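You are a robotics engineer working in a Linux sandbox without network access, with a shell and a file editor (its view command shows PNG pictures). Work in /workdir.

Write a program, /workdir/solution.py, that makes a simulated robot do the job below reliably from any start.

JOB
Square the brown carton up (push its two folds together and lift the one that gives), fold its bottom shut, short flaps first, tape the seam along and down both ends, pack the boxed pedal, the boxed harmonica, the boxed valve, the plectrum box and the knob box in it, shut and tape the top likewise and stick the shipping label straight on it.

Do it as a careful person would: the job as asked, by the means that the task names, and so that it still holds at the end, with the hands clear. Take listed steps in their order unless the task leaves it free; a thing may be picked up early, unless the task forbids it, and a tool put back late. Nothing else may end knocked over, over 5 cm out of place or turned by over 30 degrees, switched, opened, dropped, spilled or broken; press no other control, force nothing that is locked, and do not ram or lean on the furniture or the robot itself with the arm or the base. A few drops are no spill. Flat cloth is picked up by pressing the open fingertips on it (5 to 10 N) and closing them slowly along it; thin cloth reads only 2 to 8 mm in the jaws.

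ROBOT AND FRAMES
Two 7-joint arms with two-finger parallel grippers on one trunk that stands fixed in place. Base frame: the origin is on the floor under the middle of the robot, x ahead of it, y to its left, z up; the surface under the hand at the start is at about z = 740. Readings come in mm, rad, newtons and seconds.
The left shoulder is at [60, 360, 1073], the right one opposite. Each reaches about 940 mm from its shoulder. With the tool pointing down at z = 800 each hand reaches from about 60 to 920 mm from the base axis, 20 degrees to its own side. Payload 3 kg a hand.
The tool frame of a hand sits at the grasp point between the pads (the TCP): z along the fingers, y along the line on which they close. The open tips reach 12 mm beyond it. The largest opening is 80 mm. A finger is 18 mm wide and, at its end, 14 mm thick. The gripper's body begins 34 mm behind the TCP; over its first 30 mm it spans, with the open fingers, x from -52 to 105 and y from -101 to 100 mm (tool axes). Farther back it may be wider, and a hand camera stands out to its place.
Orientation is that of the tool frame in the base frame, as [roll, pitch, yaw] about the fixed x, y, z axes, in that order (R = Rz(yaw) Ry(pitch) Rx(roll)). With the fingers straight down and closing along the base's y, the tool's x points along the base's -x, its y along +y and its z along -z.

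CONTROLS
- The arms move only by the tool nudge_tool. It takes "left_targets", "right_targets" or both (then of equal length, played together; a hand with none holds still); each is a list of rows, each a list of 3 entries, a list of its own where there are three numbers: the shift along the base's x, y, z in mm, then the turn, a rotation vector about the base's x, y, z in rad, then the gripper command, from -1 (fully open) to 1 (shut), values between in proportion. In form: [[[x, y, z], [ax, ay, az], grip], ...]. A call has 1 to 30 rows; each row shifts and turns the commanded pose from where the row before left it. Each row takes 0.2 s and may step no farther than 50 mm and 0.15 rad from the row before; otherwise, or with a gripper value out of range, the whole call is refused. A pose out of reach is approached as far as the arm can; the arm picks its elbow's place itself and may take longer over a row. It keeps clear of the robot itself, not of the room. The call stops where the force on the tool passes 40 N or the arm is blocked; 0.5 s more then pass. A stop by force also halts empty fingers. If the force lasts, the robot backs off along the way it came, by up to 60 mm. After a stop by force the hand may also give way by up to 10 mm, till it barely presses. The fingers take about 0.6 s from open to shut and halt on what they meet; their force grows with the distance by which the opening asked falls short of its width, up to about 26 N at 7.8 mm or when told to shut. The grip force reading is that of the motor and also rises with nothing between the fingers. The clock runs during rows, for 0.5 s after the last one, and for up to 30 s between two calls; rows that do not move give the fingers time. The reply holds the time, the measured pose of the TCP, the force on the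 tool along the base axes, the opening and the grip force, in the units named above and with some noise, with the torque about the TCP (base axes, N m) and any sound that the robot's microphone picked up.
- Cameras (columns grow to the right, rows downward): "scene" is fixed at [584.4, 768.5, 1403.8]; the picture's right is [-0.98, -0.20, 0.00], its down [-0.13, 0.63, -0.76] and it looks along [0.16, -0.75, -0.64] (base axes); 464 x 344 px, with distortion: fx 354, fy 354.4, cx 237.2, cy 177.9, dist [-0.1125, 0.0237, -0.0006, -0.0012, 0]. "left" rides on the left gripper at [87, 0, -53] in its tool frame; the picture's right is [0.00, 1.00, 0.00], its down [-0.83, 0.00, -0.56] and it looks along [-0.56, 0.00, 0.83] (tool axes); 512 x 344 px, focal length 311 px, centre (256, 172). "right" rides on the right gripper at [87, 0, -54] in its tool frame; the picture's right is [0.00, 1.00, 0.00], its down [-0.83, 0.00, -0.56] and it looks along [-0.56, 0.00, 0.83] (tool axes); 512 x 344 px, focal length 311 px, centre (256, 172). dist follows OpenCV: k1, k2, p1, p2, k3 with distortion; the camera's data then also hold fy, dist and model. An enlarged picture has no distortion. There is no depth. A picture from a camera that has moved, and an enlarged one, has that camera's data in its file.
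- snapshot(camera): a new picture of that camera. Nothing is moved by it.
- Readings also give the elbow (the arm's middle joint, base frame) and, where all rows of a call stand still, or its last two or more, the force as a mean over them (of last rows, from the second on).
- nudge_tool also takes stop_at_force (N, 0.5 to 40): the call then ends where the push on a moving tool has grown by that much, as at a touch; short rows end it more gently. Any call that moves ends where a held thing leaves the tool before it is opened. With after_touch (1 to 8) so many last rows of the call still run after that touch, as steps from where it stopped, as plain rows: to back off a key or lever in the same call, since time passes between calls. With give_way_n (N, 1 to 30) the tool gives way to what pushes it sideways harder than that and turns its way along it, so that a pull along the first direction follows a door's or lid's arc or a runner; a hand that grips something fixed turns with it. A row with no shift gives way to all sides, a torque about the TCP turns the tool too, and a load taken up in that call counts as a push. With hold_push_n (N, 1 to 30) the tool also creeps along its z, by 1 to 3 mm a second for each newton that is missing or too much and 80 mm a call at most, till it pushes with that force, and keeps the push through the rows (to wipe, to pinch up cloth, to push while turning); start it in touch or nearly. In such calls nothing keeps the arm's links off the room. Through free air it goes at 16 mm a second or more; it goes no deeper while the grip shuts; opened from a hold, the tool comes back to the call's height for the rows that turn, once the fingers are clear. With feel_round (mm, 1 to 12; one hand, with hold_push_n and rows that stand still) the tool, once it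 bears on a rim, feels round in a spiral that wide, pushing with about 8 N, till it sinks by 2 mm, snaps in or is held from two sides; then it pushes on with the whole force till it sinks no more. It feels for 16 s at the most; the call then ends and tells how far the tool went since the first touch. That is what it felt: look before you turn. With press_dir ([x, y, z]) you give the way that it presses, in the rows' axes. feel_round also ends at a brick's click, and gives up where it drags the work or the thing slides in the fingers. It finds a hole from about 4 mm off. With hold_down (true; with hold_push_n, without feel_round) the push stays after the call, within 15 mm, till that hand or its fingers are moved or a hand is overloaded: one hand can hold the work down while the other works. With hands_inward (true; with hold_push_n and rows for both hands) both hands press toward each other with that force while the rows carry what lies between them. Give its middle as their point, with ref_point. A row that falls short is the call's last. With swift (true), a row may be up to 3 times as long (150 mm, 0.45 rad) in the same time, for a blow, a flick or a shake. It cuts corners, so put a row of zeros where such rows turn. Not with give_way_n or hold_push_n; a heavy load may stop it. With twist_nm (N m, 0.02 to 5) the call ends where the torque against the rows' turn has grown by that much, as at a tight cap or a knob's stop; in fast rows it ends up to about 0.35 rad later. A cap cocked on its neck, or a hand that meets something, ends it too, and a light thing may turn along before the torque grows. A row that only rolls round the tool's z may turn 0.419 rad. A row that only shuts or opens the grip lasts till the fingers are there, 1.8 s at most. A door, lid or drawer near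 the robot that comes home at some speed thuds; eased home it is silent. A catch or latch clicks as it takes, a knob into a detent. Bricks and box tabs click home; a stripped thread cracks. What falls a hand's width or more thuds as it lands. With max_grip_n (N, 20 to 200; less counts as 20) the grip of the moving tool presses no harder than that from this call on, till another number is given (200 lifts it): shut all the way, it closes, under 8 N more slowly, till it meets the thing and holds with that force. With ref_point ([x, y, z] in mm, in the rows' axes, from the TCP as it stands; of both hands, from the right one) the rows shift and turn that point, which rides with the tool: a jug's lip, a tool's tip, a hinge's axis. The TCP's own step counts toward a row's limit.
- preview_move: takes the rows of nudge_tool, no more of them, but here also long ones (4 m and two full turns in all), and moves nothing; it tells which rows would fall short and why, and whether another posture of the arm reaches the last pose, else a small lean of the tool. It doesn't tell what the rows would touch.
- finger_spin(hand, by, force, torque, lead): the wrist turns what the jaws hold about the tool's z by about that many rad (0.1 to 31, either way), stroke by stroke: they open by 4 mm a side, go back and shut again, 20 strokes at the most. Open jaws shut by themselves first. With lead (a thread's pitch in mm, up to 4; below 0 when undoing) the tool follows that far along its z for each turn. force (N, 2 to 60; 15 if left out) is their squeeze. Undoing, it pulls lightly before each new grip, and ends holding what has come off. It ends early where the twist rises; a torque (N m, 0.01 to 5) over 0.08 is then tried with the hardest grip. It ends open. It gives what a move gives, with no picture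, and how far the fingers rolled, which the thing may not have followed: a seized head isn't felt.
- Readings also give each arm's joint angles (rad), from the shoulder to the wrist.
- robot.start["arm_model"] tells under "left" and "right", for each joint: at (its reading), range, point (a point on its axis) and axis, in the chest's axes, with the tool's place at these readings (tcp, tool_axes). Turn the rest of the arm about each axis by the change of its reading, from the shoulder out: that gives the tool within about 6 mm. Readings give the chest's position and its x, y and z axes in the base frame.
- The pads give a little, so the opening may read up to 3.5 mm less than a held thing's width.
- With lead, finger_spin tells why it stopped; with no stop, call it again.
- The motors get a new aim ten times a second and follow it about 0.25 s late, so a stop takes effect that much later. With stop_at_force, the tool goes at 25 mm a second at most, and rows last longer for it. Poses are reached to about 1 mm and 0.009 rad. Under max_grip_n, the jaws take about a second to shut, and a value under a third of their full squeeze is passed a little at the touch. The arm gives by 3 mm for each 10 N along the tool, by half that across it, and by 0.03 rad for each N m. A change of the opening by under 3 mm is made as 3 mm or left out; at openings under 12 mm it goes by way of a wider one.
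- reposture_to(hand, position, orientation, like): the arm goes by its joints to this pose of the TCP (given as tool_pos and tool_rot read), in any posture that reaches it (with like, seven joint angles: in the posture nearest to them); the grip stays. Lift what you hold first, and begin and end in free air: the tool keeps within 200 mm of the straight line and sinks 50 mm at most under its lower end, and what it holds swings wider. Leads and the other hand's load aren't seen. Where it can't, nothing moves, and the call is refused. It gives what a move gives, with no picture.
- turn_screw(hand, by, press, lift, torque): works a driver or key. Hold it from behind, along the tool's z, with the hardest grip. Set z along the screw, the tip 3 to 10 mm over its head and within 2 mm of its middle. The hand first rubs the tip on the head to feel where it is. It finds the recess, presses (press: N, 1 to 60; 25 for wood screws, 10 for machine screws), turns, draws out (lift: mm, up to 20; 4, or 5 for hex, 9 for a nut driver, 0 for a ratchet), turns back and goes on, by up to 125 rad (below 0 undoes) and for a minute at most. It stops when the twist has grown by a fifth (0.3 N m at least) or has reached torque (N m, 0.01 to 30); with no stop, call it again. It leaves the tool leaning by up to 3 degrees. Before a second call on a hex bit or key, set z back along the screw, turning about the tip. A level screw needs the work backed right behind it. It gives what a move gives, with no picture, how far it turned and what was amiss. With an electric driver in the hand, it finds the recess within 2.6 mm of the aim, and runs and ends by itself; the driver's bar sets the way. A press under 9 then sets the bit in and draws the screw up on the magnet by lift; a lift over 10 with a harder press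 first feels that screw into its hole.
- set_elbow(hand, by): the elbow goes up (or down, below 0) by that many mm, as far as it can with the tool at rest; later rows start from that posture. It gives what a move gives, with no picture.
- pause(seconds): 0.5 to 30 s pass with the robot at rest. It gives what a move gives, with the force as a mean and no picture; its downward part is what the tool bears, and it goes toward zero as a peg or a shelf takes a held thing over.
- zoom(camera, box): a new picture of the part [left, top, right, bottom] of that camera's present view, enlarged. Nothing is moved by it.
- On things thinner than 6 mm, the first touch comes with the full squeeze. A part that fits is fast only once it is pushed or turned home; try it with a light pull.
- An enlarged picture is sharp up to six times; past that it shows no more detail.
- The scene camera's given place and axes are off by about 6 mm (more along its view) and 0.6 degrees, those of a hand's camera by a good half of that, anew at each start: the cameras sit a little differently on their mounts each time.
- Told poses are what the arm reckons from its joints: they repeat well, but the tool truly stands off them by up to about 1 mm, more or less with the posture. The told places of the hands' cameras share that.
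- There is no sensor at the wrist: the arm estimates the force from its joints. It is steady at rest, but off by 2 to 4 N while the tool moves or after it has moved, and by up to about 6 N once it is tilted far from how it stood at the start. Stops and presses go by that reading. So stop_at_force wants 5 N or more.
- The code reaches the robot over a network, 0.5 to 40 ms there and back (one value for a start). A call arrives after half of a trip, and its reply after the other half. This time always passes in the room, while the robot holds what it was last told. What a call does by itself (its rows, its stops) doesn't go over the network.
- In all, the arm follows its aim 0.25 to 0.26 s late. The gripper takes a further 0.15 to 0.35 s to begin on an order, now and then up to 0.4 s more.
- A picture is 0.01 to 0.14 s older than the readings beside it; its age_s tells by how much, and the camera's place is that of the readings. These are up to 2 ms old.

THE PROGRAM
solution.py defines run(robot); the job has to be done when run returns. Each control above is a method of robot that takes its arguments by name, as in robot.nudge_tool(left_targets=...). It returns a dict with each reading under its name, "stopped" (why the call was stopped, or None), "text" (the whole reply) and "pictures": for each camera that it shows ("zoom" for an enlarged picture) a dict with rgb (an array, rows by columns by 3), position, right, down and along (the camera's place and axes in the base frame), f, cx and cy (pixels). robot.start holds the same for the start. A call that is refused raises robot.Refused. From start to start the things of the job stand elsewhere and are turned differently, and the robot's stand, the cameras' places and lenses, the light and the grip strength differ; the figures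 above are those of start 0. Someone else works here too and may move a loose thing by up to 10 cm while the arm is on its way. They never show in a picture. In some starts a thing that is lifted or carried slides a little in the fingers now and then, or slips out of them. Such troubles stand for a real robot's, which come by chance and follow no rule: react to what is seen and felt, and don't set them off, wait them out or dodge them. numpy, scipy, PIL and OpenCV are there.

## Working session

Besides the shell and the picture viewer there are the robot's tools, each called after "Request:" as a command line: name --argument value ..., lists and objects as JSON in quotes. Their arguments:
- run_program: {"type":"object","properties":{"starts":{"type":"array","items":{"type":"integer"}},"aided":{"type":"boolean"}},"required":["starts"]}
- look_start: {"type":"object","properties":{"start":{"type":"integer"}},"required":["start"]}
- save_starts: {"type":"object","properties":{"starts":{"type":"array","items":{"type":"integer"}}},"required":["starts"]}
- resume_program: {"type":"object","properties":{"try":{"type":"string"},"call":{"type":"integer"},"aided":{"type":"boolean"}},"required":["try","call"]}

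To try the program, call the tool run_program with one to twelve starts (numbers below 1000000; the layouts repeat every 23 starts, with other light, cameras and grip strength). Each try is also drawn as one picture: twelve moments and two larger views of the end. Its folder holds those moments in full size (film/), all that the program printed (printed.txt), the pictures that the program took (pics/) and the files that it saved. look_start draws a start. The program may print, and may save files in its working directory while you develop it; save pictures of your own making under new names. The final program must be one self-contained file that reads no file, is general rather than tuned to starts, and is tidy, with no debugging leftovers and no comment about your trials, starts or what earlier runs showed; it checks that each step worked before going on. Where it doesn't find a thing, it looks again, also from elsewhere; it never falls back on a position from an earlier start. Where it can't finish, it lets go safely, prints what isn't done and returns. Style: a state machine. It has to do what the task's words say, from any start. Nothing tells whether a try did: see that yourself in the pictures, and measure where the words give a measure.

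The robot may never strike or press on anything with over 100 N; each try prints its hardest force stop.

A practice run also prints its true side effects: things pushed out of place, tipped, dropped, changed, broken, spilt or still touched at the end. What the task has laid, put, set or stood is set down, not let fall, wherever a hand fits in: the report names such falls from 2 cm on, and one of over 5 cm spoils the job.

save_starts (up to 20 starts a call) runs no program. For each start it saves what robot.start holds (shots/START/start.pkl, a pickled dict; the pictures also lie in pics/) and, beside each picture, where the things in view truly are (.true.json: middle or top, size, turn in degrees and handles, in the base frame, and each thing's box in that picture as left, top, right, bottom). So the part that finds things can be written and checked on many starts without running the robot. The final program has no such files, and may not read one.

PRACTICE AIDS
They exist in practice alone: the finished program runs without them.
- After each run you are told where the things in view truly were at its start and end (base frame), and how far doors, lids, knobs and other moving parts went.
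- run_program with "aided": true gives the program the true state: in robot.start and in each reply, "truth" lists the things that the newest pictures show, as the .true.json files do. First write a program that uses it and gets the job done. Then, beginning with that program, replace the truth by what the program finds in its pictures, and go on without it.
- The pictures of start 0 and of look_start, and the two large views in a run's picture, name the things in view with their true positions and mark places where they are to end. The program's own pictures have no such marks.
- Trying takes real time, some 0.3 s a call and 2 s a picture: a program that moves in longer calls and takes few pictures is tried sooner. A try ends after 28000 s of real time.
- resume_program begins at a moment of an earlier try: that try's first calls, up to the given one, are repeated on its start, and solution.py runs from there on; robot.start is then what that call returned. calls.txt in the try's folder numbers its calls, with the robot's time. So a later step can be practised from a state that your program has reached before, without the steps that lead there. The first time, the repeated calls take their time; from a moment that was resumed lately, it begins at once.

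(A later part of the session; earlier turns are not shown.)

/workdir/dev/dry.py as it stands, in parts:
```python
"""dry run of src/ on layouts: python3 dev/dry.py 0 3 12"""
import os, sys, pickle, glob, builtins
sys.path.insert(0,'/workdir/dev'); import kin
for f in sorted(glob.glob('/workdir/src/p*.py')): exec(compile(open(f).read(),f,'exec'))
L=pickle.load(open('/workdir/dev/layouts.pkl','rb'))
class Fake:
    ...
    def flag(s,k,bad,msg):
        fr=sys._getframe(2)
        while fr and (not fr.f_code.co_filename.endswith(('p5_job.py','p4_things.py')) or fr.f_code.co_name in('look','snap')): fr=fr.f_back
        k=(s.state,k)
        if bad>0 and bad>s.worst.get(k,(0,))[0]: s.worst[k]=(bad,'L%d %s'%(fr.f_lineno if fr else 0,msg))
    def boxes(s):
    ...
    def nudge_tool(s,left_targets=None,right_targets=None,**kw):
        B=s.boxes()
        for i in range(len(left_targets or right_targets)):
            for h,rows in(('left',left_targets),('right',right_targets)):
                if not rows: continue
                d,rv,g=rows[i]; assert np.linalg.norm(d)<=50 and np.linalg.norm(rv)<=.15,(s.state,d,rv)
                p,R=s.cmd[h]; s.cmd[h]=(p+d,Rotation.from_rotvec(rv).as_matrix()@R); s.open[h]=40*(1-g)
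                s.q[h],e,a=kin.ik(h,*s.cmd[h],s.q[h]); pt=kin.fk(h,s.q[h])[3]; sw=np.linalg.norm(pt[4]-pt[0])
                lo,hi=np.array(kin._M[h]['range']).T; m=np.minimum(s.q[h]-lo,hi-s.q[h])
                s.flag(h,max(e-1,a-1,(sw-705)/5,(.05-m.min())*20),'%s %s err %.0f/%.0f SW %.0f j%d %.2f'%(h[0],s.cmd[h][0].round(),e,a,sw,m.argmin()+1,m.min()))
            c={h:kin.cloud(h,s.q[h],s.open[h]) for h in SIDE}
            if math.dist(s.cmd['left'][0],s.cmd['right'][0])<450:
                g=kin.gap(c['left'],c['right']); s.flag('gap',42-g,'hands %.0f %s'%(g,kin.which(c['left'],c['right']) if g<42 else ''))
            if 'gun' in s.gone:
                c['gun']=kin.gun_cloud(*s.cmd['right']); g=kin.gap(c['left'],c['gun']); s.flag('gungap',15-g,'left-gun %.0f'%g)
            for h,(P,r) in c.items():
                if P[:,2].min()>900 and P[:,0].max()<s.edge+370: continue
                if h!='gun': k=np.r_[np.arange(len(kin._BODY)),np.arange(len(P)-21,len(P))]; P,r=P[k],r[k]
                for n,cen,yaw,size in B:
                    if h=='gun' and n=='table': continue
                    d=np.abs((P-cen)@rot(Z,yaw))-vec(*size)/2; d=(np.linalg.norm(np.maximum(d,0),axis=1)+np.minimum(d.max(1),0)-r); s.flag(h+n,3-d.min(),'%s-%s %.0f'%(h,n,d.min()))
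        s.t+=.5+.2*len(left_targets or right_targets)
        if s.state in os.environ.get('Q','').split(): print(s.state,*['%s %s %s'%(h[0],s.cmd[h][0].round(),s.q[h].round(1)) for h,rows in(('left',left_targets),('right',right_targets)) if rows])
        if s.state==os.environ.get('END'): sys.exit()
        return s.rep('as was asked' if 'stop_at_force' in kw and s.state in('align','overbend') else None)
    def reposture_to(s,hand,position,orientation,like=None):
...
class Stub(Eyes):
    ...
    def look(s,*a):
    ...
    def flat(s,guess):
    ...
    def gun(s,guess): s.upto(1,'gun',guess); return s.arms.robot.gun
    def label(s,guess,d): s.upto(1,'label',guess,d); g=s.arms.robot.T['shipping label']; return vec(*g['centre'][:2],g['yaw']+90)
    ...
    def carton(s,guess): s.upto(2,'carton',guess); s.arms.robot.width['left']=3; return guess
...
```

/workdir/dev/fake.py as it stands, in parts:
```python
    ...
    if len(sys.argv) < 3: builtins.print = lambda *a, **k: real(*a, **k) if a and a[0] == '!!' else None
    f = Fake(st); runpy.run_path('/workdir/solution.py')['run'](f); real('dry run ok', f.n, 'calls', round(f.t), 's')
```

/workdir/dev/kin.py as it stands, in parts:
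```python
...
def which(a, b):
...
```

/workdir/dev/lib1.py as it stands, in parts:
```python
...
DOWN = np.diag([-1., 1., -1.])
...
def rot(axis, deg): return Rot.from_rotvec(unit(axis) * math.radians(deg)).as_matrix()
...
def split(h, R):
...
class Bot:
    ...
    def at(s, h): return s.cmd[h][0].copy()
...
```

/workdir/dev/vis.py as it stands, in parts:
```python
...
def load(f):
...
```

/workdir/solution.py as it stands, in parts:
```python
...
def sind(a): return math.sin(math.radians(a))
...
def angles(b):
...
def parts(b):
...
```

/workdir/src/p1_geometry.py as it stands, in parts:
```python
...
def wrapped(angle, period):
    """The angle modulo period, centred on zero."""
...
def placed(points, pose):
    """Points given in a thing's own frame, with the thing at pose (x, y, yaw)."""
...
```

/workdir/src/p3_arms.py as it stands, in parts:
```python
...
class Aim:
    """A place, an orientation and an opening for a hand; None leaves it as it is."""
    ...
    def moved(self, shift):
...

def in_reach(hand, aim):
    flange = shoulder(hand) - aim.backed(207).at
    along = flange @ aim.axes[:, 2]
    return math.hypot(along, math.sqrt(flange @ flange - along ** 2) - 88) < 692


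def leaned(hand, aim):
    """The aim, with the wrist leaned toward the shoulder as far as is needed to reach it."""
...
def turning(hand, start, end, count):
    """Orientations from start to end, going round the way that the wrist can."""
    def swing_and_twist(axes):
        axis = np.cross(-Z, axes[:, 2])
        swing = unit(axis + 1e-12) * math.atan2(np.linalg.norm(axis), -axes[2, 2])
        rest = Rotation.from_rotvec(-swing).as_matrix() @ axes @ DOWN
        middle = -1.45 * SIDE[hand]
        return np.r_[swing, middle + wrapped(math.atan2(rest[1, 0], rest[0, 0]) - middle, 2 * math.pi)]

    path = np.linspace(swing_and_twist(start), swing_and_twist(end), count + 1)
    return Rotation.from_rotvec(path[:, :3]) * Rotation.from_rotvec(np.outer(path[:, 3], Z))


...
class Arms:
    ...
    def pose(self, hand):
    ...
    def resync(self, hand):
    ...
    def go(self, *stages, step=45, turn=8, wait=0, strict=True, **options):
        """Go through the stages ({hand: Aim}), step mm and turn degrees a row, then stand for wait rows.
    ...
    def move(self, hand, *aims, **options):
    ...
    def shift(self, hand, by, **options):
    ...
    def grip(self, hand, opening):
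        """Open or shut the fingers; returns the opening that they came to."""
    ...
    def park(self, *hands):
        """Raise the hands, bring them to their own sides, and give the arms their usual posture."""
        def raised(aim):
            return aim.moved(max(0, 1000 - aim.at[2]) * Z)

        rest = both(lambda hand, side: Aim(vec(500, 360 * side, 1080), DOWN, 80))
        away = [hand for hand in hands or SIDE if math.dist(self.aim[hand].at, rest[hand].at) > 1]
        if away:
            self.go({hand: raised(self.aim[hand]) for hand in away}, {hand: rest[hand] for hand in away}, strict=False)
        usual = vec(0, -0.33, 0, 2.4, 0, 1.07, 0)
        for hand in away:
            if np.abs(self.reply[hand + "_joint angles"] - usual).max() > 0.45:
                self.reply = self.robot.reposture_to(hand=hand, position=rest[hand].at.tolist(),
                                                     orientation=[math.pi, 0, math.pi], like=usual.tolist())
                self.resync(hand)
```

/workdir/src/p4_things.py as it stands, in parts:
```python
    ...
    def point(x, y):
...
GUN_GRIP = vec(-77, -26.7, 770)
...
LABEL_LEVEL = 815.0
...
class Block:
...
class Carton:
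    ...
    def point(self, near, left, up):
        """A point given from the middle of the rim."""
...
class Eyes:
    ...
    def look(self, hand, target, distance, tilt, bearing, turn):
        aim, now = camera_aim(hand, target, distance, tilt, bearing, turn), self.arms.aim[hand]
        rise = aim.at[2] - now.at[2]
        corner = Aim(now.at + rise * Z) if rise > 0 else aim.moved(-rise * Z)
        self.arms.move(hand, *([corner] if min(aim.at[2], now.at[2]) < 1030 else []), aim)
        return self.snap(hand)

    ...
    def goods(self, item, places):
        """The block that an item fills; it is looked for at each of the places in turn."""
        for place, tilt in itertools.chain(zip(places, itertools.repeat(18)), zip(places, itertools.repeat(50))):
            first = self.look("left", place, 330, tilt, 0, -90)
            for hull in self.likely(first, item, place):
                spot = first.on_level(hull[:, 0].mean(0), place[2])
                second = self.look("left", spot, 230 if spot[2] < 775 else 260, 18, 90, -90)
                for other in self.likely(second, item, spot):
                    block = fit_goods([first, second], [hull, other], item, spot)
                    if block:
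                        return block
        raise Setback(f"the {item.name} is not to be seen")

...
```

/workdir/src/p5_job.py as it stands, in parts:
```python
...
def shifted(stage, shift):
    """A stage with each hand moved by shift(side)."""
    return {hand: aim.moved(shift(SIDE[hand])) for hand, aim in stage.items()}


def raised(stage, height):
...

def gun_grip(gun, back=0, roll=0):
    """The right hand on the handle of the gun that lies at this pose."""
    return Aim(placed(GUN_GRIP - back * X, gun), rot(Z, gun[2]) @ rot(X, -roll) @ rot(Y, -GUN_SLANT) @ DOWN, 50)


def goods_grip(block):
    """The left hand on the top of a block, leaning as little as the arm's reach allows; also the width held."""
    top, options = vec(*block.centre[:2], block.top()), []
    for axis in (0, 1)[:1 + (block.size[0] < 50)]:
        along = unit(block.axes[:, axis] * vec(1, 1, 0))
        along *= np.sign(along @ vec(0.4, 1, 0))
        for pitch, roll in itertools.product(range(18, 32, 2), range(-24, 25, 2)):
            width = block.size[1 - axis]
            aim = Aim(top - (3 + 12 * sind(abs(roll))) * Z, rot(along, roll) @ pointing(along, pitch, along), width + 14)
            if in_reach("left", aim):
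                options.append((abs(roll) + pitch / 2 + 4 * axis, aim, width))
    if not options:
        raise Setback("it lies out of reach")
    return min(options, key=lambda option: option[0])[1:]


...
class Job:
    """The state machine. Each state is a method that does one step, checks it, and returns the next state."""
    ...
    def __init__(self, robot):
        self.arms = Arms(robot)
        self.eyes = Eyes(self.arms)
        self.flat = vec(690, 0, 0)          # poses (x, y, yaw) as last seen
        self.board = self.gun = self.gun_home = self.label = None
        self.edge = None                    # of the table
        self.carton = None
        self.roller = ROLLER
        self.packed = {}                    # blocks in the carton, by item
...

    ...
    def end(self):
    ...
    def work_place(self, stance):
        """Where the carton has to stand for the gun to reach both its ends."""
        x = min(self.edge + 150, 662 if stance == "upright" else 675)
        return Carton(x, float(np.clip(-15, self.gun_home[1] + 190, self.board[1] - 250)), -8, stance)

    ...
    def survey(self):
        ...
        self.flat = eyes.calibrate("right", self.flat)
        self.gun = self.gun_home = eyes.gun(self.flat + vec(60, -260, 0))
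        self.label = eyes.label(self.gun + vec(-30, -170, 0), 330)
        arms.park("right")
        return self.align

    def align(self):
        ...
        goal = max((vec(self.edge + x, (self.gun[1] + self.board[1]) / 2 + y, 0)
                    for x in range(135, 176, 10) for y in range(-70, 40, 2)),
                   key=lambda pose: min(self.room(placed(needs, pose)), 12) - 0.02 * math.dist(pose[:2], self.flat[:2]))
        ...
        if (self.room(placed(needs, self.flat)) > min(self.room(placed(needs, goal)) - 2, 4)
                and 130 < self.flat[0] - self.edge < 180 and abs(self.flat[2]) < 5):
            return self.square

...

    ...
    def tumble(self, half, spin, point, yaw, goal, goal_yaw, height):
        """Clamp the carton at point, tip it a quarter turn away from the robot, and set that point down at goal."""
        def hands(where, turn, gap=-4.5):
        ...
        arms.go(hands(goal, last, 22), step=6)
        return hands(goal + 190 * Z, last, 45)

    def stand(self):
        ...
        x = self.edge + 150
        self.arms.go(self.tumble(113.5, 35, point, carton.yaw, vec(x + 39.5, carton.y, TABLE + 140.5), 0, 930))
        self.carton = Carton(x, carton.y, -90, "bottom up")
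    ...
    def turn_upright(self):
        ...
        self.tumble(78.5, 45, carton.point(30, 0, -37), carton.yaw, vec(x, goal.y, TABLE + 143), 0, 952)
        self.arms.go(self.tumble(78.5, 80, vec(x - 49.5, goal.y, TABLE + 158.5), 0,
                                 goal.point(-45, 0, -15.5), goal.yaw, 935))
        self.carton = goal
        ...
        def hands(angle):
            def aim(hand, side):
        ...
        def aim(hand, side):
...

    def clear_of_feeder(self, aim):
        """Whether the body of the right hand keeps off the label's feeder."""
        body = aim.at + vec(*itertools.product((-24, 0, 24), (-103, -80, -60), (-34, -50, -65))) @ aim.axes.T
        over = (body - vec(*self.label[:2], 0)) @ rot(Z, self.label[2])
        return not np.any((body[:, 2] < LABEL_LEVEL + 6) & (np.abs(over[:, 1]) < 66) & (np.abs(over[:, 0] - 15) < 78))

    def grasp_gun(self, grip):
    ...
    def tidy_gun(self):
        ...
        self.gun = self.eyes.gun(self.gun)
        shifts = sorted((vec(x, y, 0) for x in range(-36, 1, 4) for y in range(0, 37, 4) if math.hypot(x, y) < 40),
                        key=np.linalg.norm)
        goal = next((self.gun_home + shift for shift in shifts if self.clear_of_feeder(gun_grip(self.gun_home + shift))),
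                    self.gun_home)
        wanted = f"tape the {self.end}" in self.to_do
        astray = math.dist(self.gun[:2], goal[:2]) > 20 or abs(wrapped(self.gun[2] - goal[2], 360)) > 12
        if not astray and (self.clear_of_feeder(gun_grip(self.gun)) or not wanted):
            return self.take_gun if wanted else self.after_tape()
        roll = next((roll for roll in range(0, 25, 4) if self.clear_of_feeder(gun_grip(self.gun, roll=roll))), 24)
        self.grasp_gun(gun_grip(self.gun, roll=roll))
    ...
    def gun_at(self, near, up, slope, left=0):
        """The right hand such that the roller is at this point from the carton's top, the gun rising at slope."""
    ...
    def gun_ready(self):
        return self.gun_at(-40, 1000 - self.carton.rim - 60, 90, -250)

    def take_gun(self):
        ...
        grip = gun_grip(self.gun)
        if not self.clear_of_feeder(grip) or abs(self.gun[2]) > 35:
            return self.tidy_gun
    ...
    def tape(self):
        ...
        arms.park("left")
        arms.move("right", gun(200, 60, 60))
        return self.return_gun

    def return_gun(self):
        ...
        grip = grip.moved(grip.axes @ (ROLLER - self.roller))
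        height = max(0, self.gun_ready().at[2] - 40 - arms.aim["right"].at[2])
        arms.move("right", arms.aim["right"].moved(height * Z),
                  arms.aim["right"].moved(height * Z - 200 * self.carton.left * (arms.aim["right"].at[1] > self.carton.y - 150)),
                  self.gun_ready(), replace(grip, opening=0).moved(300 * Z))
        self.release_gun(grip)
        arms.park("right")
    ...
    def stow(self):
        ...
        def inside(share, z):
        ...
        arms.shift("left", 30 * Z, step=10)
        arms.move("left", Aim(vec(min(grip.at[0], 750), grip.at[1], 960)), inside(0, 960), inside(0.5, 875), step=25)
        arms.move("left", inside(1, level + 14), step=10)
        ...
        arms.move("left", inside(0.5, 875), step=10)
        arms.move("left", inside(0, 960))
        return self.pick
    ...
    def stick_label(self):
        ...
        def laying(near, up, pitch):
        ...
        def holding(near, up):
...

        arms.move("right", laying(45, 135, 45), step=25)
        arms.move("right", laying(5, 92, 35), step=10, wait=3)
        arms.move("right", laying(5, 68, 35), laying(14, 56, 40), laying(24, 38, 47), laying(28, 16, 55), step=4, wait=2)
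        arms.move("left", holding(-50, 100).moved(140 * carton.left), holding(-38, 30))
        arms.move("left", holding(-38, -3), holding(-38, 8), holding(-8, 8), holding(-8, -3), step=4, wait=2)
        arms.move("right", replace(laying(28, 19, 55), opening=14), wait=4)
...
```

```bash
cd /workdir; python3 - <<'E'
s=open('src/p3_arms.py').read()
s=s.replace('''    path = np.linspace(swing_and_twist(start)''','''    direct = Rotation.from_matrix(end @ start.T)
    if direct.magnitude() < (0.5 if max(start[2, 2], end[2, 2]) < -0.4 else 2.3):
        return Rotation.from_rotvec(np.outer(np.linspace(0, 1, count + 1), direct.as_rotvec()))
    path = np.linspace(swing_and_twist(start)''')
open('src/p3_arms.py','w').write(s)
s=open('dev/dry.py').read()
s=s.replace("s.flag('gap',42-g,'hands %.0f %s'%(g,kin.which(c['left'],c['right']) if g<42 else ''))","w=kin.which(c['left'],c['right']) if g<42 else ''; s.flag('gap',(9 if set(w.split('/'))<={'body','finger'} else 42)-g,'hands %.0f %s'%(g,w))")
s=s.replace("'L%d %s'%(fr.f_lineno if fr else 0,msg)","'%s:%d %s'%(fr.f_code.co_name,fr.f_lineno,msg)")
open('dev/dry.py','w').write(s)
E
(python3 dev/dry.py 0 13 4 > tmp/d1.txt 2>&1 &  python3 dev/dry.py 12 21 19 > tmp/d2.txt 2>&1; wait); cut -c1-170 tmp/d1.txt tmp/d2.txt
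```

```text
== 0 edge 560 calls 417 pics 86 t 1059 rep 6 flat [735. -30.   0.] align align shift[ 0. 28.  0.] -1,10 -15,10 14,10 -1,-12 -1,33 
    overbend overbend:239 l [534.  42. 865.] err 0/0 SW 452 j7 0.00
    overbend overbend:242 left-table -2
    turn see_carton:135 r [ 556. -307. 1078.] err 221/21 SW 634 j2 0.00
    turn carton:325 l [ 688.   88. 1169.] err 333/27 SW 622 j2 0.00
    spread_long spread_long:355 l [ 500.  360. 1080.] err 183/20 SW 627 j2 0.00
    fold_short fold_short:397 r [ 810.  -36. 1051.] err 0/0 SW 709 j4 0.71
    fold_short fold_short:397 hands 39 body/forearm
    tape tape:535 hands 18 wrist/body
    turn_upright tumble:275 right-roll 2
    pick goods:335 hands 32 wrist/body
    fold_long fold_long:424 hands 37 housing/housing
    return_gun return_gun:561 r [ 373. -177. 1086.] err 0/0 SW 223 j4 0.03
    check_tape tape_cover:369 l [ 816.   92. 1051.] err 0/0 SW 707 j2 0.59
    take_label take_label:672 r [ 683. -450.  927.] err 0/0 SW 472 j6 0.00
    stick_label stick_label:692 hands 5 body/body
== 13 edge 560 calls 676 pics 86 t 1482 rep 2 flat [715. -68.   0.] align align ['tape the bottom', 'turn the carton upright', 'pack the boxed pedal', 'pack the boxed har
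    overbend overbend:239 l [521. -21. 835.] err 0/0 SW 450 j7 0.00
    overbend overbend:242 left-table 2
    turn see_carton:135 r [ 556. -316. 1078.] err 220/21 SW 634 j2 0.00
    turn carton:325 l [ 672.   51. 1171.] err 291/41 SW 666 j2 0.00
    spread_long spread_long:355 l [ 500.  360. 1080.] err 183/20 SW 627 j2 0.00
    fold_short fold_short:397 r [ 810.  -36. 1051.] err 0/0 SW 709 j4 0.71
    fold_short fold_short:397 hands 39 body/forearm
== 4 edge 510 calls 420 pics 86 t 1065 rep 9 flat [685.  76.   0.] align align shift[ 0. 28.  0.] -1,10 -15,10 14,10 -1,-12 -1,33 
    overbend overbend:242 l [567. 111. 738.] err 2/1 SW 436 j5 0.00
    overbend overbend:242 left-table -1
    turn see_carton:135 r [ 500. -360. 1080.] err 201/53 SW 445 j5 0.00
    turn carton:325 l [ 660.  159. 1187.] err 267/38 SW 642 j2 0.00
    spread_long spread_long:355 l [ 500.  360. 1080.] err 183/20 SW 627 j2 0.00
    fold_short fold_short:404 r [7.390e+02 1.000e+00 1.018e+03] err 0/0 SW 706 j4 0.75
    tape tape:535 hands 18 wrist/body
    check_tape tape_cover:369 l [ 814.  120. 1125.] err 0/0 SW 718 j4 0.46
    turn_upright tumble:274 right-roll 2
    turn_upright tumble:275 right-nose 2
    turn_upright tumble:275 right-handle -1
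    turn_upright tumble:275 right-label feeder 3
    spread_long spread:341 hands 26 housing/housing
    fold_short fold_short:399 hands 41 link6/forearm
    tape tape:527 right-poster 2
    return_gun return_gun:561 r [ 371. -149. 1086.] err 0/0 SW 228 j4 0.05
    stick_label stick_label:692 hands 5 body/body
== 12 edge 510 calls 417 pics 86 t 1057 rep 7 flat [ 675. -128.    0.] align align shift[-24.   0.   0.] -1,10 -15,10 14,10 -1,-12 -1,33 
    overbend overbend:239 l [485. -93. 820.] err 0/0 SW 475 j7 0.00
    overbend overbend:242 left-table -2
    turn see_carton:135 r [ 545. -329. 1078.] err 215/20 SW 631 j2 0.00
    turn carton:325 l [ 662.   49. 1127.] err 255/87 SW 543 j7 0.00
    spread_long spread_long:355 l [ 512.  242. 1101.] err 188/60 SW 490 j1 0.00
    fold_short fold_short:397 r [ 796.  -46. 1050.] err 0/0 SW 711 j4 0.68
    fold_short fold_short:399 hands 36 link6/forearm
    tape tape:535 hands 18 wrist/body
    check_tape tape_cover:369 l [ 808.   84. 1125.] err 0/0 SW 708 j2 0.71
    spread_long spread:342 hands 37 housing/housing
    pick goods:335 hands 22 wrist/body
    fold_long fold_long:424 hands 6 housing/housing
    tape tape:527 right-poster 2
    return_gun return_gun:561 r [ 371. -188. 1086.] err 0/0 SW 220 j4 0.02
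    take_label take_label:672 r [ 635. -519.  837.] err 0/0 SW 509 j5 0.01
    stick_label stick_label:692 hands 5 body/body
== 21 edge 510 calls 408 pics 83 t 1038 rep 10 flat [ 685. -124.    0.] align align -1,10 -15,10 14,10 -1,-12 -1,33 
    overbend overbend:239 l [495. -89. 820.] err 0/0 SW 477 j7 0.00
    overbend overbend:242 left-table -2
    turn see_carton:135 r [ 545. -329. 1078.] err 215/20 SW 631 j2 0.00
    turn carton:325 l [ 662.   53. 1127.] err 262/88 SW 544 j7 0.00
    spread_long spread_long:355 l [ 514.  202. 1105.] err 192/62 SW 508 j1 0.00
    fold_short fold_short:397 r [ 797.  -87. 1050.] err 0/0 SW 712 j4 0.65
    fold_short fold_short:397 hands 33 body/forearm
    tape tape:535 hands 18 wrist/body
    check_tape tape_cover:369 l [ 808.   43. 1125.] err 0/0 SW 718 j4 0.50
    spread_long spread:341 hands 18 housing/housing
    spread_short spread:340 hands 41 body/forearm
    pick goods:335 hands -12 wrist/body
    stow stow:649 l [661. -57. 960.] err 0/0 SW 706 j4 0.75
    pick goods:335 l [ 661.  -57. 1018.] err 0/0 SW 717 j4 0.52
    fold_short fold_short:397 right-poster 1
    tape tape:527 right-poster 2
    return_gun return_gun:561 r [ 371. -229. 1086.] err 0/0 SW 223 j4 0.03
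    stick_label stick_label:697 r [ 500. -360. 1080.] err 78/21 SW 455 j5 0.00
    stick_label stick_label:692 hands -23 forearm/forearm
== 19 edge 560 calls 400 pics 82 t 1023 rep 8 flat [724.  31.  -3.] align -1,10 -15,10 14,10 -1,-12 -1,33 
    overbend overbend:239 l [526. 114. 864.] err 0/0 SW 413 j7 0.00
    overbend overbend:242 left-table -3
    stand stand:284 r [ 750.  -66. 1071.] err 0/0 SW 657 j7 0.04
    turn see_carton:135 r [ 702. -123. 1073.] err 231/56 SW 580 j7 0.00
    turn carton:325 l [ 696.  128. 1181.] err 315/35 SW 635 j2 0.00
    spread_long spread_long:355 l [ 500.  360. 1080.] err 183/20 SW 627 j2 0.00
    fold_short fold_short:397 r [ 810.  -36. 1051.] err 0/0 SW 709 j4 0.71
    fold_short fold_short:397 hands 39 body/forearm
    tape tape:535 hands 18 wrist/body
    turn_upright tumble:274 right-roll 2
    pick goods:335 hands 32 wrist/body
    fold_long fold_long:424 hands 10 housing/housing
    return_gun return_gun:561 r [ 373. -177. 1086.] err 0/0 SW 223 j4 0.03
    check_tape tape_cover:369 l [ 816.   92. 1051.] err 0/0 SW 706 j4 0.75
    stick_label stick_label:692 hands 5 body/body
```

```bash
cd /workdir; python3 - <<'E'
def sub(f,*pairs):
    s=open(f).read()
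    for a,b in pairs:
        assert s.count(a)==1,(f,a,s.count(a)); s=s.replace(a,b)
    open(f,'w').write(s)
open('dev/sub.py','w').write('''def sub(f,*pairs):
    f='/workdir/'+f; s=open(f).read()
    for a,b in pairs:
        assert s.count(a)==1,(f,a,s.count(a)); s=s.replace(a,b)
    open(f,'w').write(s)
''')
sub('src/p3_arms.py',("Aim(vec(500, 360 * side, 1080), DOWN, 80)","Aim(vec(500, 420 * side, 1080), DOWN, 80)"),
 ("            return aim.moved(max(0, 1000 - aim.at[2]) * Z)","            return leaned(hand, aim.moved(max(0, 1000 - aim.at[2]) * Z))"),
 ("        def raised(aim):","        def raised(hand, aim):"),("{hand: raised(self.aim[hand]) for hand in away}, {hand: rest[hand] for hand in away}, strict=False)","{hand: raised(hand, self.aim[hand]) for hand in away}, {hand: rest[hand] for hand in away},\n                    strict=False)"))
sub('src/p4_things.py',("corner = Aim(now.at + rise * Z) if rise > 0 else aim.moved(-rise * Z)","corner = leaned(hand, now.moved(rise * Z) if rise > 0 else aim.moved(-rise * Z))"),
 ('first = self.look("left", place, 330, tilt, 0, -90)','first = self.look("left", place, 380, tilt, 0, 0)'))
sub('src/p5_job.py',("return {hand: aim.moved(shift(SIDE[hand])) for","return {hand: leaned(hand, aim.moved(shift(SIDE[hand]))) for"),
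 ("        return hands(goal + 190 * Z, last, 45)\n","        return hands(goal + 190 * Z, last, 45), hands(goal + 200 * Z, rot(Y, spin - 45), 60)\n"),
 ("self.arms.go(self.tumble(113.5,","self.arms.go(*self.tumble(113.5,"),
 ("self.arms.go(self.tumble(78.5, 80, vec(x - 49.5, goal.y, TABLE + 158.5), 0,\n                                 goal.point(-45, 0, -15.5), goal.yaw, 935))","self.arms.go(*self.tumble(78.5, 85, vec(x - 52, goal.y, TABLE + 158.5), 0,\n                                  goal.point(-45, 0, -13), goal.yaw, 935))"),
 ("for x in range(135, 176, 10)","for x in range(135, 166, 10)"),("130 < self.flat[0] - self.edge < 180","130 < self.flat[0] - self.edge < 172"),
 ("self.board = self.gun = self.gun_home = self.label = None","self.board = self.gun = self.gun_place = self.label = None"),
 ("self.gun_home[1] + 190","self.gun_place[1] + 190"),
 ("""        self.gun = self.gun_home = eyes.gun(self.flat + vec(60, -260, 0))
        self.label = eyes.label(self.gun + vec(-30, -170, 0), 330)
""","""        self.gun = eyes.gun(self.flat + vec(60, -260, 0))
        self.label = eyes.label(self.gun + vec(-30, -170, 0), 330)
        if self.gun_place is None:
            places = [self.gun + vec(x, y, 0) for x in range(-40, 41, 4) for y in range(0, 41, 4) if math.hypot(x, y) < 42]
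            self.gun_place = max(places, key=lambda pose: min(self.feeder_gap(gun_grip(pose)), 6)
                                 - 0.05 * math.dist(pose, self.gun) - 0.02 * pose[1])
"""),
 ('''    def clear_of_feeder(self, aim):
        """Whether the body of the right hand keeps off the label's feeder."""
        body = aim.at + vec(*itertools.product((-24, 0, 24), (-103, -80, -60), (-34, -50, -65))) @ aim.axes.T
        over = (body - vec(*self.label[:2], 0)) @ rot(Z, self.label[2])
        return not np.any((body[:, 2] < LABEL_LEVEL + 6) & (np.abs(over[:, 1]) < 66) & (np.abs(over[:, 0] - 15) < 78))
''','''    def feeder_gap(self, aim):
        """How far the body of the right hand keeps off the feeder and the label that stands out from it."""
        body = aim.at + vec(*itertools.product(range(-20, 21, 10), range(-101, -60, 10), (-34, -50))) @ aim.axes.T
        body = (body - vec(*self.label[:2], TABLE)) @ rot(Z, self.label[2])
        return min((np.abs(body - middle) - half).max(1).min()
                   for middle, half in (((26, 0, 0), (60, 59, 75)), ((0, 0, 0), (57, 38, 75))))
'''),
 ('''        shifts = sorted((vec(x, y, 0) for x in range(-36, 1, 4) for y in range(0, 37, 4) if math.hypot(x, y) < 40),
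                        key=np.linalg.norm)
        goal = next((self.gun_home + shift for shift in shifts if self.clear_of_feeder(gun_grip(self.gun_home + shift))),
                    self.gun_home)
        wanted = f"tape the {self.end}" in self.to_do
        astray = math.dist(self.gun[:2], goal[:2]) > 20 or abs(wrapped(self.gun[2] - goal[2], 360)) > 12
        if not astray and (self.clear_of_feeder(gun_grip(self.gun)) or not wanted):
''','''        goal, wanted = self.gun_place, f"tape the {self.end}" in self.to_do
        astray = math.dist(self.gun[:2], goal[:2]) > 7 or abs(wrapped(self.gun[2] - goal[2], 360)) > 8
        if not astray and (self.feeder_gap(gun_grip(self.gun)) > 0 or not wanted):
'''),
 ("if self.clear_of_feeder(gun_grip(self.gun, roll=roll))), 24)","if self.feeder_gap(gun_grip(self.gun, roll=roll)) > 3), 24)"),
 ("if not self.clear_of_feeder(grip) or abs(self.gun[2]) > 35:","if self.feeder_gap(grip) <= 0 or abs(self.gun[2]) > 35:"),
 ("def gun_grip(gun, back=0, roll=0):","def gun_grip(gun, roll=0):"),("placed(GUN_GRIP - back * X, gun)","placed(GUN_GRIP, gun)"),
 ('''        arms.move("right", gun(200, 60, 60))
''','''        arms.move("right", gun(190, 60, 55))
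'''),
 ('''        height = max(0, self.gun_ready().at[2] - 40 - arms.aim["right"].at[2])
        arms.move("right", arms.aim["right"].moved(height * Z),
                  arms.aim["right"].moved(height * Z - 200 * self.carton.left * (arms.aim["right"].at[1] > self.carton.y - 150)),
                  self.gun_ready(), replace(grip, opening=0).moved(300 * Z))
''','''        now = arms.aim["right"]
        if now.axes[2, 2] > -0.7:
            lift = self.carton.rim + 70 - (now.at + now.axes @ self.roller)[2]
            arms.move("right", now.moved(max(0, lift) * Z), self.gun_ready())
        arms.move("right", replace(grip, opening=0).moved(300 * Z))
'''),
 ("return self.gun_at(-40, 1000 - self.carton.rim - 60, 90, -250)","return self.gun_at(-40, max(70, 940 - self.carton.rim), 90, -250)"),
 ("Aim(vec(min(grip.at[0], 750), grip.at[1], 960)), inside(0, 960), inside(0.5, 875), step=25)","Aim(vec(min(grip.at[0], 750), grip.at[1], 955)), leaned(\"left\", inside(0, 955)), inside(0.5, 875), step=25)"),
 ('arms.move("left", inside(0, 960))','arms.move("left", leaned("left", inside(0, 955)))'),
 ("holding(-38, -3), holding(-38, 8), holding(-8, 8), holding(-8, -3)","holding(-38, -3), holding(-38, 8), holding(-12, 8), holding(-12, -3)"),
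)
E
sed -i 's/abs(self.gun\[2\]) > 35/abs(self.gun[2]) > 35/' src/p5_job.py
(python3 dev/dry.py 13 4 > tmp/d1.txt 2>&1 &  python3 dev/dry.py 21 7 > tmp/d2.txt 2>&1; wait); cut -c1-170 tmp/d1.txt tmp/d2.txt | grep -v "tape:5.. hands 18\|overbend"
```

```text
Traceback (most recent call last):
  File "/workdir/dev/dry.py", line 102, in <module>
    r.state=state.__name__; k+=1; r.log+=[r.state] if r.state in('align',) else []; g0=r.gun; state=state()
                                                                                                    ~~~~~^^
  File "/workdir/src/p5_job.py", line 599, in pick
    grip, width = goods_grip(block)
                  ~~~~~~~~~~^^^^^^^
  File "/workdir/src/p5_job.py", line 49, in goods_grip
    raise Setback("it lies out of reach")
Setback: it lies out of reach
== 21 edge 510 calls 408 pics 83 t 1074 rep 9 flat [ 675. -124.    0.] align align -1,10 -15,10 14,10 -1,-12 -1,33 
    spread_long spread:345 hands 23 housing/housing
    fold_short fold_short:403 hands 30 link6/forearm
    fold_short fold_short:402 right-poster 2
    tape tape:528 right-poster 2
    stick_label stick_label:699 r [ 500. -420. 1080.] err 78/21 SW 458 j5 0.00
    stick_label stick_label:694 hands -22 forearm/forearm
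== 7 edge 510 calls 419 pics 84 t 1092 rep 10 flat [675. -71.   0.] align align shift[-8.  0.  0.] -1,10 -15,10 14,10 -1,-12 -1,33 
    spread_long spread:346 hands 37 housing/housing
    fold_short fold_short:403 hands 39 link6/forearm
    take_gun grasp_gun:457 right-label feeder 3
    return_gun release_gun:464 right-label feeder 3
    tape tape:528 right-poster 2
    stick_label stick_label:699 r [ 500. -420. 1080.] err 78/21 SW 458 j5 0.00
    stick_label stick_label:694 hands -6 forearm/forearm
```

```bash
cd /workdir; python3 - <<'E'
exec(open('dev/sub.py').read())
sub('src/p5_job.py',("range(18, 32, 2)","range(18, 42, 2)"),('if in_reach("left", aim):\n                options','if in_reach("left", aim, 699):\n                options'))
sub('src/p3_arms.py',("def in_reach(hand, aim):","def in_reach(hand, aim, limit=692):"),("- 88) < 692","- 88) < limit"))
E
(Q="take_label stick_label" python3 dev/dry.py 13 > tmp/d1.txt 2>&1 &  Q="take_label stick_label" python3 dev/dry.py 21 > tmp/d2.txt 2>&1; wait); cut -c1-150 tmp/d1.txt | grep -v "_label l \[" ; grep "_label r" tmp/d2.txt | cut -c1-100
```

```text
take_label r [ 500. -420. 1080.] [-0.4 -0.3  0.2  2.4  0.1  1.1 -0.2]
take_label r [ 657. -407. 1004.] [-0.3  0.2  0.4  2.  -1.1  1.1 -0.7]
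take_label r [ 623. -446.  837.] [-0.5  0.4  0.3  2.2 -2.3  0.4  0.9]
take_label r [ 667. -470.  837.] [-0.5  0.5  0.2  2.1 -2.3  0.3  0.8]
take_label r [ 667. -470.  837.] [-0.5  0.5  0.2  2.1 -2.3  0.3  0.8]
take_label r [ 650. -460.  967.] [-0.4  0.2  0.2  2.2 -1.8  0.2  0.4]
stick_label r [610.  29. 988.] [ 0.1  0.4  0.6  2.  -1.4  0.7  0.3]
stick_label r [648.  23. 944.] [ 0.2  0.5  0.5  1.9 -1.7  0.8  0.5]
stick_label r [628.  26. 871.] [ 0.1  0.7  0.6  1.9 -1.4  0.7  0.2]
stick_label r [628.  26. 874.] [ 0.1  0.7  0.6  1.9 -1.4  0.7  0.2]
stick_label r [601.  30. 890.] [ 0.1  0.6  0.6  1.9 -1.4  0.7  0.3]
stick_label r [557.  36. 945.] [ 0.1  0.4  0.7  2.1 -1.3  0.7  0.2]
== 13 edge 560 calls 416 pics 86 t 1097 rep 5 flat [715. -68.   0.] align align shift[20. 28.  0.] -1,10 -15,10 14,10 -1,-12 -1,33 
    overbend overbend:243 l [521. -21. 835.] err 0/0 SW 450 j7 0.00
    overbend overbend:246 left-table 2
    fold_short fold_short:403 hands 34 link6/forearm
    tape tape:536 hands 18 wrist/body
    stick_label stick_label:696 hands 4 body/body
take_label r [ 500. -420. 1080.] [ 0.1 -0.3 -0.2  2.4 -0.1  1.1 -0.1]
take_label r [ 705. -485. 1004.] [ 0.1  0.3 -0.2  1.9 -1.   0.9 -0.9]
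take_label r [ 663. -588.  837.] [-1.3  0.9  0.8  2.2 -0.4 -0.2 -2.2]
take_label r [ 712. -576.  837.] [-1.1  0.9  0.8  2.  -0.3 -0.2 -2.2]
take_label r [ 712. -576.  837.] [-1.1  0.9  0.8  2.  -0.3 -0.2 -2.2]
take_label r [ 692. -581.  967.] [-1.4  0.7  1.   2.2 -0.3  0.  -2.1]
stick_label r [608. -23. 988.] [ 1.3  0.7 -0.7  1.5  2.7 -0.6 -3.4]
stick_label r [646. -29. 944.] [ 1.4  0.9 -0.9  1.5  2.7 -0.4 -3.2]
stick_label r [626. -26. 871.] [ 1.   0.9 -0.4  1.4  2.8 -0.6 -3.5]
stick_label r [626. -26. 874.] [ 1.   0.9 -0.4  1.4  2.8 -0.6 -3.5]
stick_label r [599. -22. 890.] [ 1.1  0.8 -0.4  1.5  2.8 -0.6 -3.5]
stick_label r [555. -16. 945.] [ 1.3  0.7 -0.6  1.6  2.9 -0.6 -3.5]
```

```bash
cd /workdir; ls runs/058_start0/pics | head -6; cat runs/058_start0/pics/$(ls runs/058_start0/pics | grep json | sed -n 5p) | cut -c1-500; df -h . | tail -1; du -sh runs; python3 - <<'E'
import pickle
d=pickle.load(open('/workdir/runs/058_start0/left_wide.pkl','rb')); print(d['pic'].keys())
for t in d['truth']:
    if 'carton' in t['name']: print({k:v for k,v in t.items() if k!='box'})
E
```

```text
000_left.json
000_left.png
000_right.json
000_right.png
000_scene.json
000_scene.png
{"position": [742.6, -30.8, 1093.0], "right": [0.0032, -1.0, -0.0], "down": [-1.0, -0.0032, -0.0062], "along": [0.0062, 0.0, -1.0], "f": 310.6, "cx": 256.0, "cy": 172.0, "age_s": 0.02}
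/dev/vda        252G  2.2G   79G   3% /
618M	runs
dict_keys(['position', 'right', 'down', 'along', 'f', 'cx', 'cy', 'age_s', 'rgb'])
{'name': 'brown carton', 'centre': [740.0, 44.0, 742.0], 'size': [220.0, 101.0, 4.0], 'yaw': -88.0, 'tilt': 0, 'foot_top_z': [740.0, 743.0]}
{'name': 'brown carton inside', 'top': [695.0, 42.0, 818.0], 'size': [208.0, 138.0], 'yaw': -88.0}
{'name': 'brown carton back bottom flap', 'centre': [657.0, -109.0, 751.0], 'handles': [[628.0, -146.0, 751.0]], 'moves': 'turns', 'axis': [0.04, -1.0, 0.0], 'pivot': [695.0, -108.0, 751.0], 'now': 0.0, 'shut_open': [90.0, 0.0]}
{'name': 'brown carton front bottom flap', 'centre': [651.0, 40.0, 742.0], 'handles': [[620.0, 75.0, 742.0]], 'moves': 'turns', 'axis': [-0.04, 1.0, 0.0], 'pivot': [689.0, 42.0, 742.0], 'now': 0.0, 'shut_open': [90.0, 0.0]}
{'name': 'brown carton left bottom flap', 'centre': [654.0, 76.0, 748.0], 'handles': [[625.0, 51.0, 749.0]], 'moves': 'turns', 'axis': [0.04, -1.0, 0.03], 'pivot': [692.0, 77.0, 748.0], 'now': 0.0, 'shut_open': [90.0, 0.0]}
{'name': 'brown carton back wall', 'centre': [745.0, -106.0, 751.0], 'moves': 'turns', 'axis': [-1.0, -0.04, 0.0], 'pivot': [750.0, -216.0, 749.0], 'now': 178.0, 'shut_open': [90.0, 0.0]}
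{'name': 'brown carton left wall', 'centre': [739.0, 79.0, 748.0], 'moves': 'turns', 'axis': [-1.0, -0.04, 0.0], 'pivot': [741.0, 4.0, 749.0], 'now': 2.0, 'shut_open': [90.0, 0.0]}
{'name': 'brown carton back top flap', 'centre': [834.0, -103.0, 751.0], 'handles': [[864.0, -102.0, 751.0]], 'moves': 'turns', 'axis': [-0.04, 1.0, 0.0], 'pivot': [796.0, -104.0, 751.0], 'now': 0.0, 'shut_open': [90.0, 0.0]}
{'name': 'brown carton left top flap', 'centre': [824.0, 82.0, 748.0], 'handles': [[853.0, 83.0, 748.0]], 'moves': 'turns', 'axis': [-0.04, 1.0, -0.03], 'pivot': [785.0, 81.0, 748.0], 'now': 0.0, 'shut_open': [90.0, 0.0]}
```

```bash
cd /workdir; cat > dev/tail2.py <<'E'


# ---- development only
import sys, time
np.set_printoptions(precision=4, suppress=True, linewidth=100000)
array = np.array
class Spy:
    def __init__(s, robot):
        s.r = robot; s.start = robot.start; s.Refused = robot.Refused; s.n = 0; s.truth = {}; s.known = {}; s.pics = []; s.t = 0; s.trace = open('trace.txt', 'w')
    def __getattr__(s, name):
        def call(**kw):
            rep = getattr(s.r, name)(**kw); s.n += 1; s.t = rep.get('time_s', s.t)
            if name == 'snapshot':
                s.pics.append((s.n, kw['camera']))
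                for t in rep.get('truth') or []: s.truth[t['name']] = s.known[t['name']] = t
            fr = sys._getframe(1)
            while fr and not isinstance(fr.f_locals.get('self'), Job): fr = fr.f_back
            hands = [h for h in SIDE if h + '_targets' in kw] or list(SIDE)
            extra = [l for l in rep['text'].split('\n') if l.split(':')[0] not in rep and l.strip()]
            if 'left_tool_pos' in rep and name != 'snapshot':
                print(s.n + BASE, '%.0fs' % s.t, fr and '%s:%d' % (fr.f_code.co_name, fr.f_lineno - OFFSET), name[:3], *['%s%s F%s o%.1f q%s' % (h[0], np.round(rep[h + '_tool_pos']).astype(int), np.round(rep[h + '_force']).astype(int), rep[h + '_opening'], np.round(rep[h + '_joint angles'], 1)) for h in hands], (rep['stopped'] or '')[:100], *[l[:200] for l in extra], file=s.trace, flush=True)
            return rep
        return call
def fmt(v): return ','.join('%.0f' % x if abs(x) >= 10 else '%.1f' % x for x in np.ravel(v))
def true_of(spy, name, args, got):
    T = spy.truth; c = T.get('brown carton')
    if name in ('flat', 'calibrate') and c: return vec(*placed(vec(0, -75, 0), (*c['centre'][:2], c['yaw'] + 90))[:2], c['yaw'] + 90)
    if name == 'gun' and 'red tape gun' in T: g = T['red tape gun']; return vec(*placed(vec(35, 11, 0), (*g['centre'][:2], g['yaw']))[:2], g['yaw'])
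    if name in ('label', 'stuck_label') and 'shipping label' in T: g = T['shipping label']; return vec(*g['centre'][:2], wrapped(g['yaw'] + 90, 180))
    if name == 'board' and 'goods board' in T: g = T['goods board']; return vec(*g['centre'][:2], wrapped(g['yaw'] + 90, 180))
    if name == 'goods' and args[0].name in T: g = T[args[0].name]; return Block(vec(*g['centre']), rot(Z, g['yaw']) @ rot(X, g['tilt'] if g['tilt'] < 30 else 0), args[0].size)
    if name == 'carton' and c:
        k = args[0]; p = vec(*c['centre'])
        if k.stance == 'lying':
            w = [T[n]['now'] for n in ('brown carton left wall',) if n in T] + [180 - T[n]['now'] for n in ('brown carton back wall',) if n in T]
            k = replace(k, yaw=wrapped(c['yaw'] + 90, 180), skew=90 - w[0] if w else k.skew); p = p - 76.75 * sind(k.skew) * k.left
            return replace(k, x=p[0], y=p[1])
        k = replace(k, yaw=k.yaw + wrapped(c['yaw'] - k.yaw, 180)); p = p + k.left * 76.7 * np.sign((k.point(0, 0, 0) - p) @ k.left); k = replace(k, x=p[0], y=p[1]); fl = list(k.flaps)
        for n, t in T.items():
            if 'flap' in n and abs(t['pivot'][2] - k.rim) < 20:
                d = vec(*t['pivot']) - k.point(0, 0, 0); a = vec(*t['axis'])
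                fl[(0 if d @ k.near > 0 else 1) if abs(a @ k.left) > .7 else (2 if d @ k.left > 0 else 3)] = t['now']
        return replace(k, flaps=tuple(fl))
def numbers(v):
    if isinstance(v, tuple) and len(v) == 2: v = v[0]
    if isinstance(v, Carton): return vec(v.x, v.y, v.yaw, *(v.flaps if v.stance != 'lying' else ()), v.skew)
    if isinstance(v, Block): return vec(*v.centre, wrapped(math.degrees(math.atan2(v.axes[1, 0], v.axes[0, 0])), 180), math.degrees(math.acos(min(1, v.axes[2, 2]))))
    return np.ravel(np.array(v, float))
def watch(name):
    inner = getattr(Eyes, name)
    def outer(self, *args):
        spy = self.arms.robot; spy.truth = {}; spy.pics = []; t0 = time.process_time(); before = {k: v.copy() for k, v in self.mount.items()}; got = trouble = None
        try: got = inner(self, *args)
        except Setback as e: trouble = e
        truth = true_of(spy, name, args, got); bad = got is None; text = 'FAIL' if bad else fmt(numbers(got))
        if truth is not None:
            if got is not None:
                err = numbers(got) - numbers(truth)
                if name == 'goods': err[3] = wrapped(err[3], 180)
                bad = np.abs(err).max() > 6; text += ' err ' + fmt(err) if np.abs(err).max() > 2.5 else ''
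            else: text += ' true ' + fmt(numbers(truth))
        if name not in ('lies_at', 'gun_lies_at') or not got: print('     see', name, args[0].name if 'goods' in name else '', text, 'BAD' * int(bad), '#%d' % (spy.pics[0][0] + BASE) if spy.pics and bad else '')
        if name != 'table_edge': print(repr(dict(name=name, args=args, pics=spy.pics, mount=before, brown=self.brown, truth=truth, cpu=time.process_time() - t0)).replace('\n', ''), file=VLOG, flush=True)
        if CHEAT and truth is not None and name in ('carton', 'goods', 'stuck_label') and bad: return truth
        if CHEAT and name == 'tape_cover': return 1, 1, 1
        if CHEAT and name.endswith('lies_at'): return True
        if trouble: raise trouble
        return got
    setattr(Eyes, name, outer)
for _n in ('flat', 'calibrate', 'table_edge', 'board', 'gun', 'label', 'carton', 'goods', 'tape_cover', 'stuck_label', 'lies_at', 'gun_lies_at'): watch(_n)
STATES = 'survey align square overbend stand turn turn_upright spread_long spread_short fold_short fold_long tidy_gun take_gun tape return_gun check_tape pick stow put_back take_label stick_label press_label'.split()
class Stop(Exception): pass
def log_state(name):
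    inner = getattr(Job, name)
    @functools.wraps(inner)
    def outer(self):
        spy = self.arms.robot
        if name in STOP or spy.n > LIMIT: raise Stop
        print('[%d] %.0fs %s' % (spy.n + BASE, spy.t, name))
        d = {k: v for k, v in vars(self).items() if k not in ('arms', 'eyes')}
        print(repr((spy.n + BASE, name, d, self.eyes.mount, self.eyes.brown, self.arms.aim)).replace('\n', ''), file=SLOG, flush=True)
        return inner(self)
    setattr(Job, name, outer)
for _n in STATES:
    if hasattr(Job, _n): log_state(_n)
def run(robot):
    global VLOG, SLOG
    VLOG, SLOG = open('vision.txt', 'w'), open('states.txt', 'w')
    job = Job(Spy(robot))
    if RESUME:
        _, name, d, job.eyes.mount, job.eyes.brown, job.arms.aim = eval(RESUME); vars(job).update(d); first = [getattr(job, GOTO or name)]; survey = job.survey
        job.survey = lambda: first.pop() if first else survey(); job.survey.__name__ = 'survey'
    try: job.run()
    except Stop: print('stopped for development')
E
cat > dev/b.py <<'E'
"""b.py final | [cheat] [stop=a,b] [resume=runs/x:call] [goto=state] [limit=n]"""
import sys, glob, py_compile
A=dict((a.split('=')+[1])[:2] for a in sys.argv[1:]); parts=[open(f).read().rstrip('\n')+'\n' for f in sorted(glob.glob('/workdir/src/p*.py'))]
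s='\n\n'.join(parts); off=s[:s.index(parts[-1])].count('\n')
if 'final' not in A:
    res,base=None,0
    if 'resume' in A:
        r,base=A['resume'].split(':'); base=int(base); res=[l for l in open(f'/workdir/{r}/states.txt') if l.startswith('(%d,'%base)][-1].strip()
    s+='\nCHEAT=%r; STOP=%r; RESUME=%r; BASE=%d; GOTO=%r; LIMIT=%d; OFFSET=%d\n'%('cheat' in A,A.get('stop','').split(','),res,base,A.get('goto'),int(A.get('limit',1200)),off)+open('/workdir/dev/tail2.py').read()
open('/workdir/solution.py','w').write(s); py_compile.compile('/workdir/solution.py',doraise=True)
E
python3 - <<'E'
exec(open('/workdir/dev/sub.py').read())
sub('src/p3_arms.py',('''                self.reply = self.robot.reposture_to(hand=hand, position=rest[hand].at.tolist(),
                                                     orientation=[math.pi, 0, math.pi], like=usual.tolist())
                self.resync(hand)
''','''                self.reposture(hand, rest[hand], usual)

    def reposture(self, hand, aim, joints):
        """Go to an aim through free air, in the posture nearest to these joint angles."""
        self.reply = self.robot.reposture_to(hand=hand, position=aim.at.tolist(), like=joints.tolist(),
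                                             orientation=Rotation.from_matrix(aim.axes).as_euler("xyz").tolist())
        self.resync(hand)
'''))
sub('src/p5_job.py',('''        arms.move("right", laying(45, 135, 45), step=25)
''','''        arms.reposture("right", laying(45, 1010 - carton.rim, 50).moved(-150 * carton.left), vec(0, 0.3, 0.5, 2, -1.4, 0.7, 0.2))
        arms.move("right", laying(45, 135, 45), step=25)
'''))
E
python3 dev/b.py cheat
```

```text
(no output)
```

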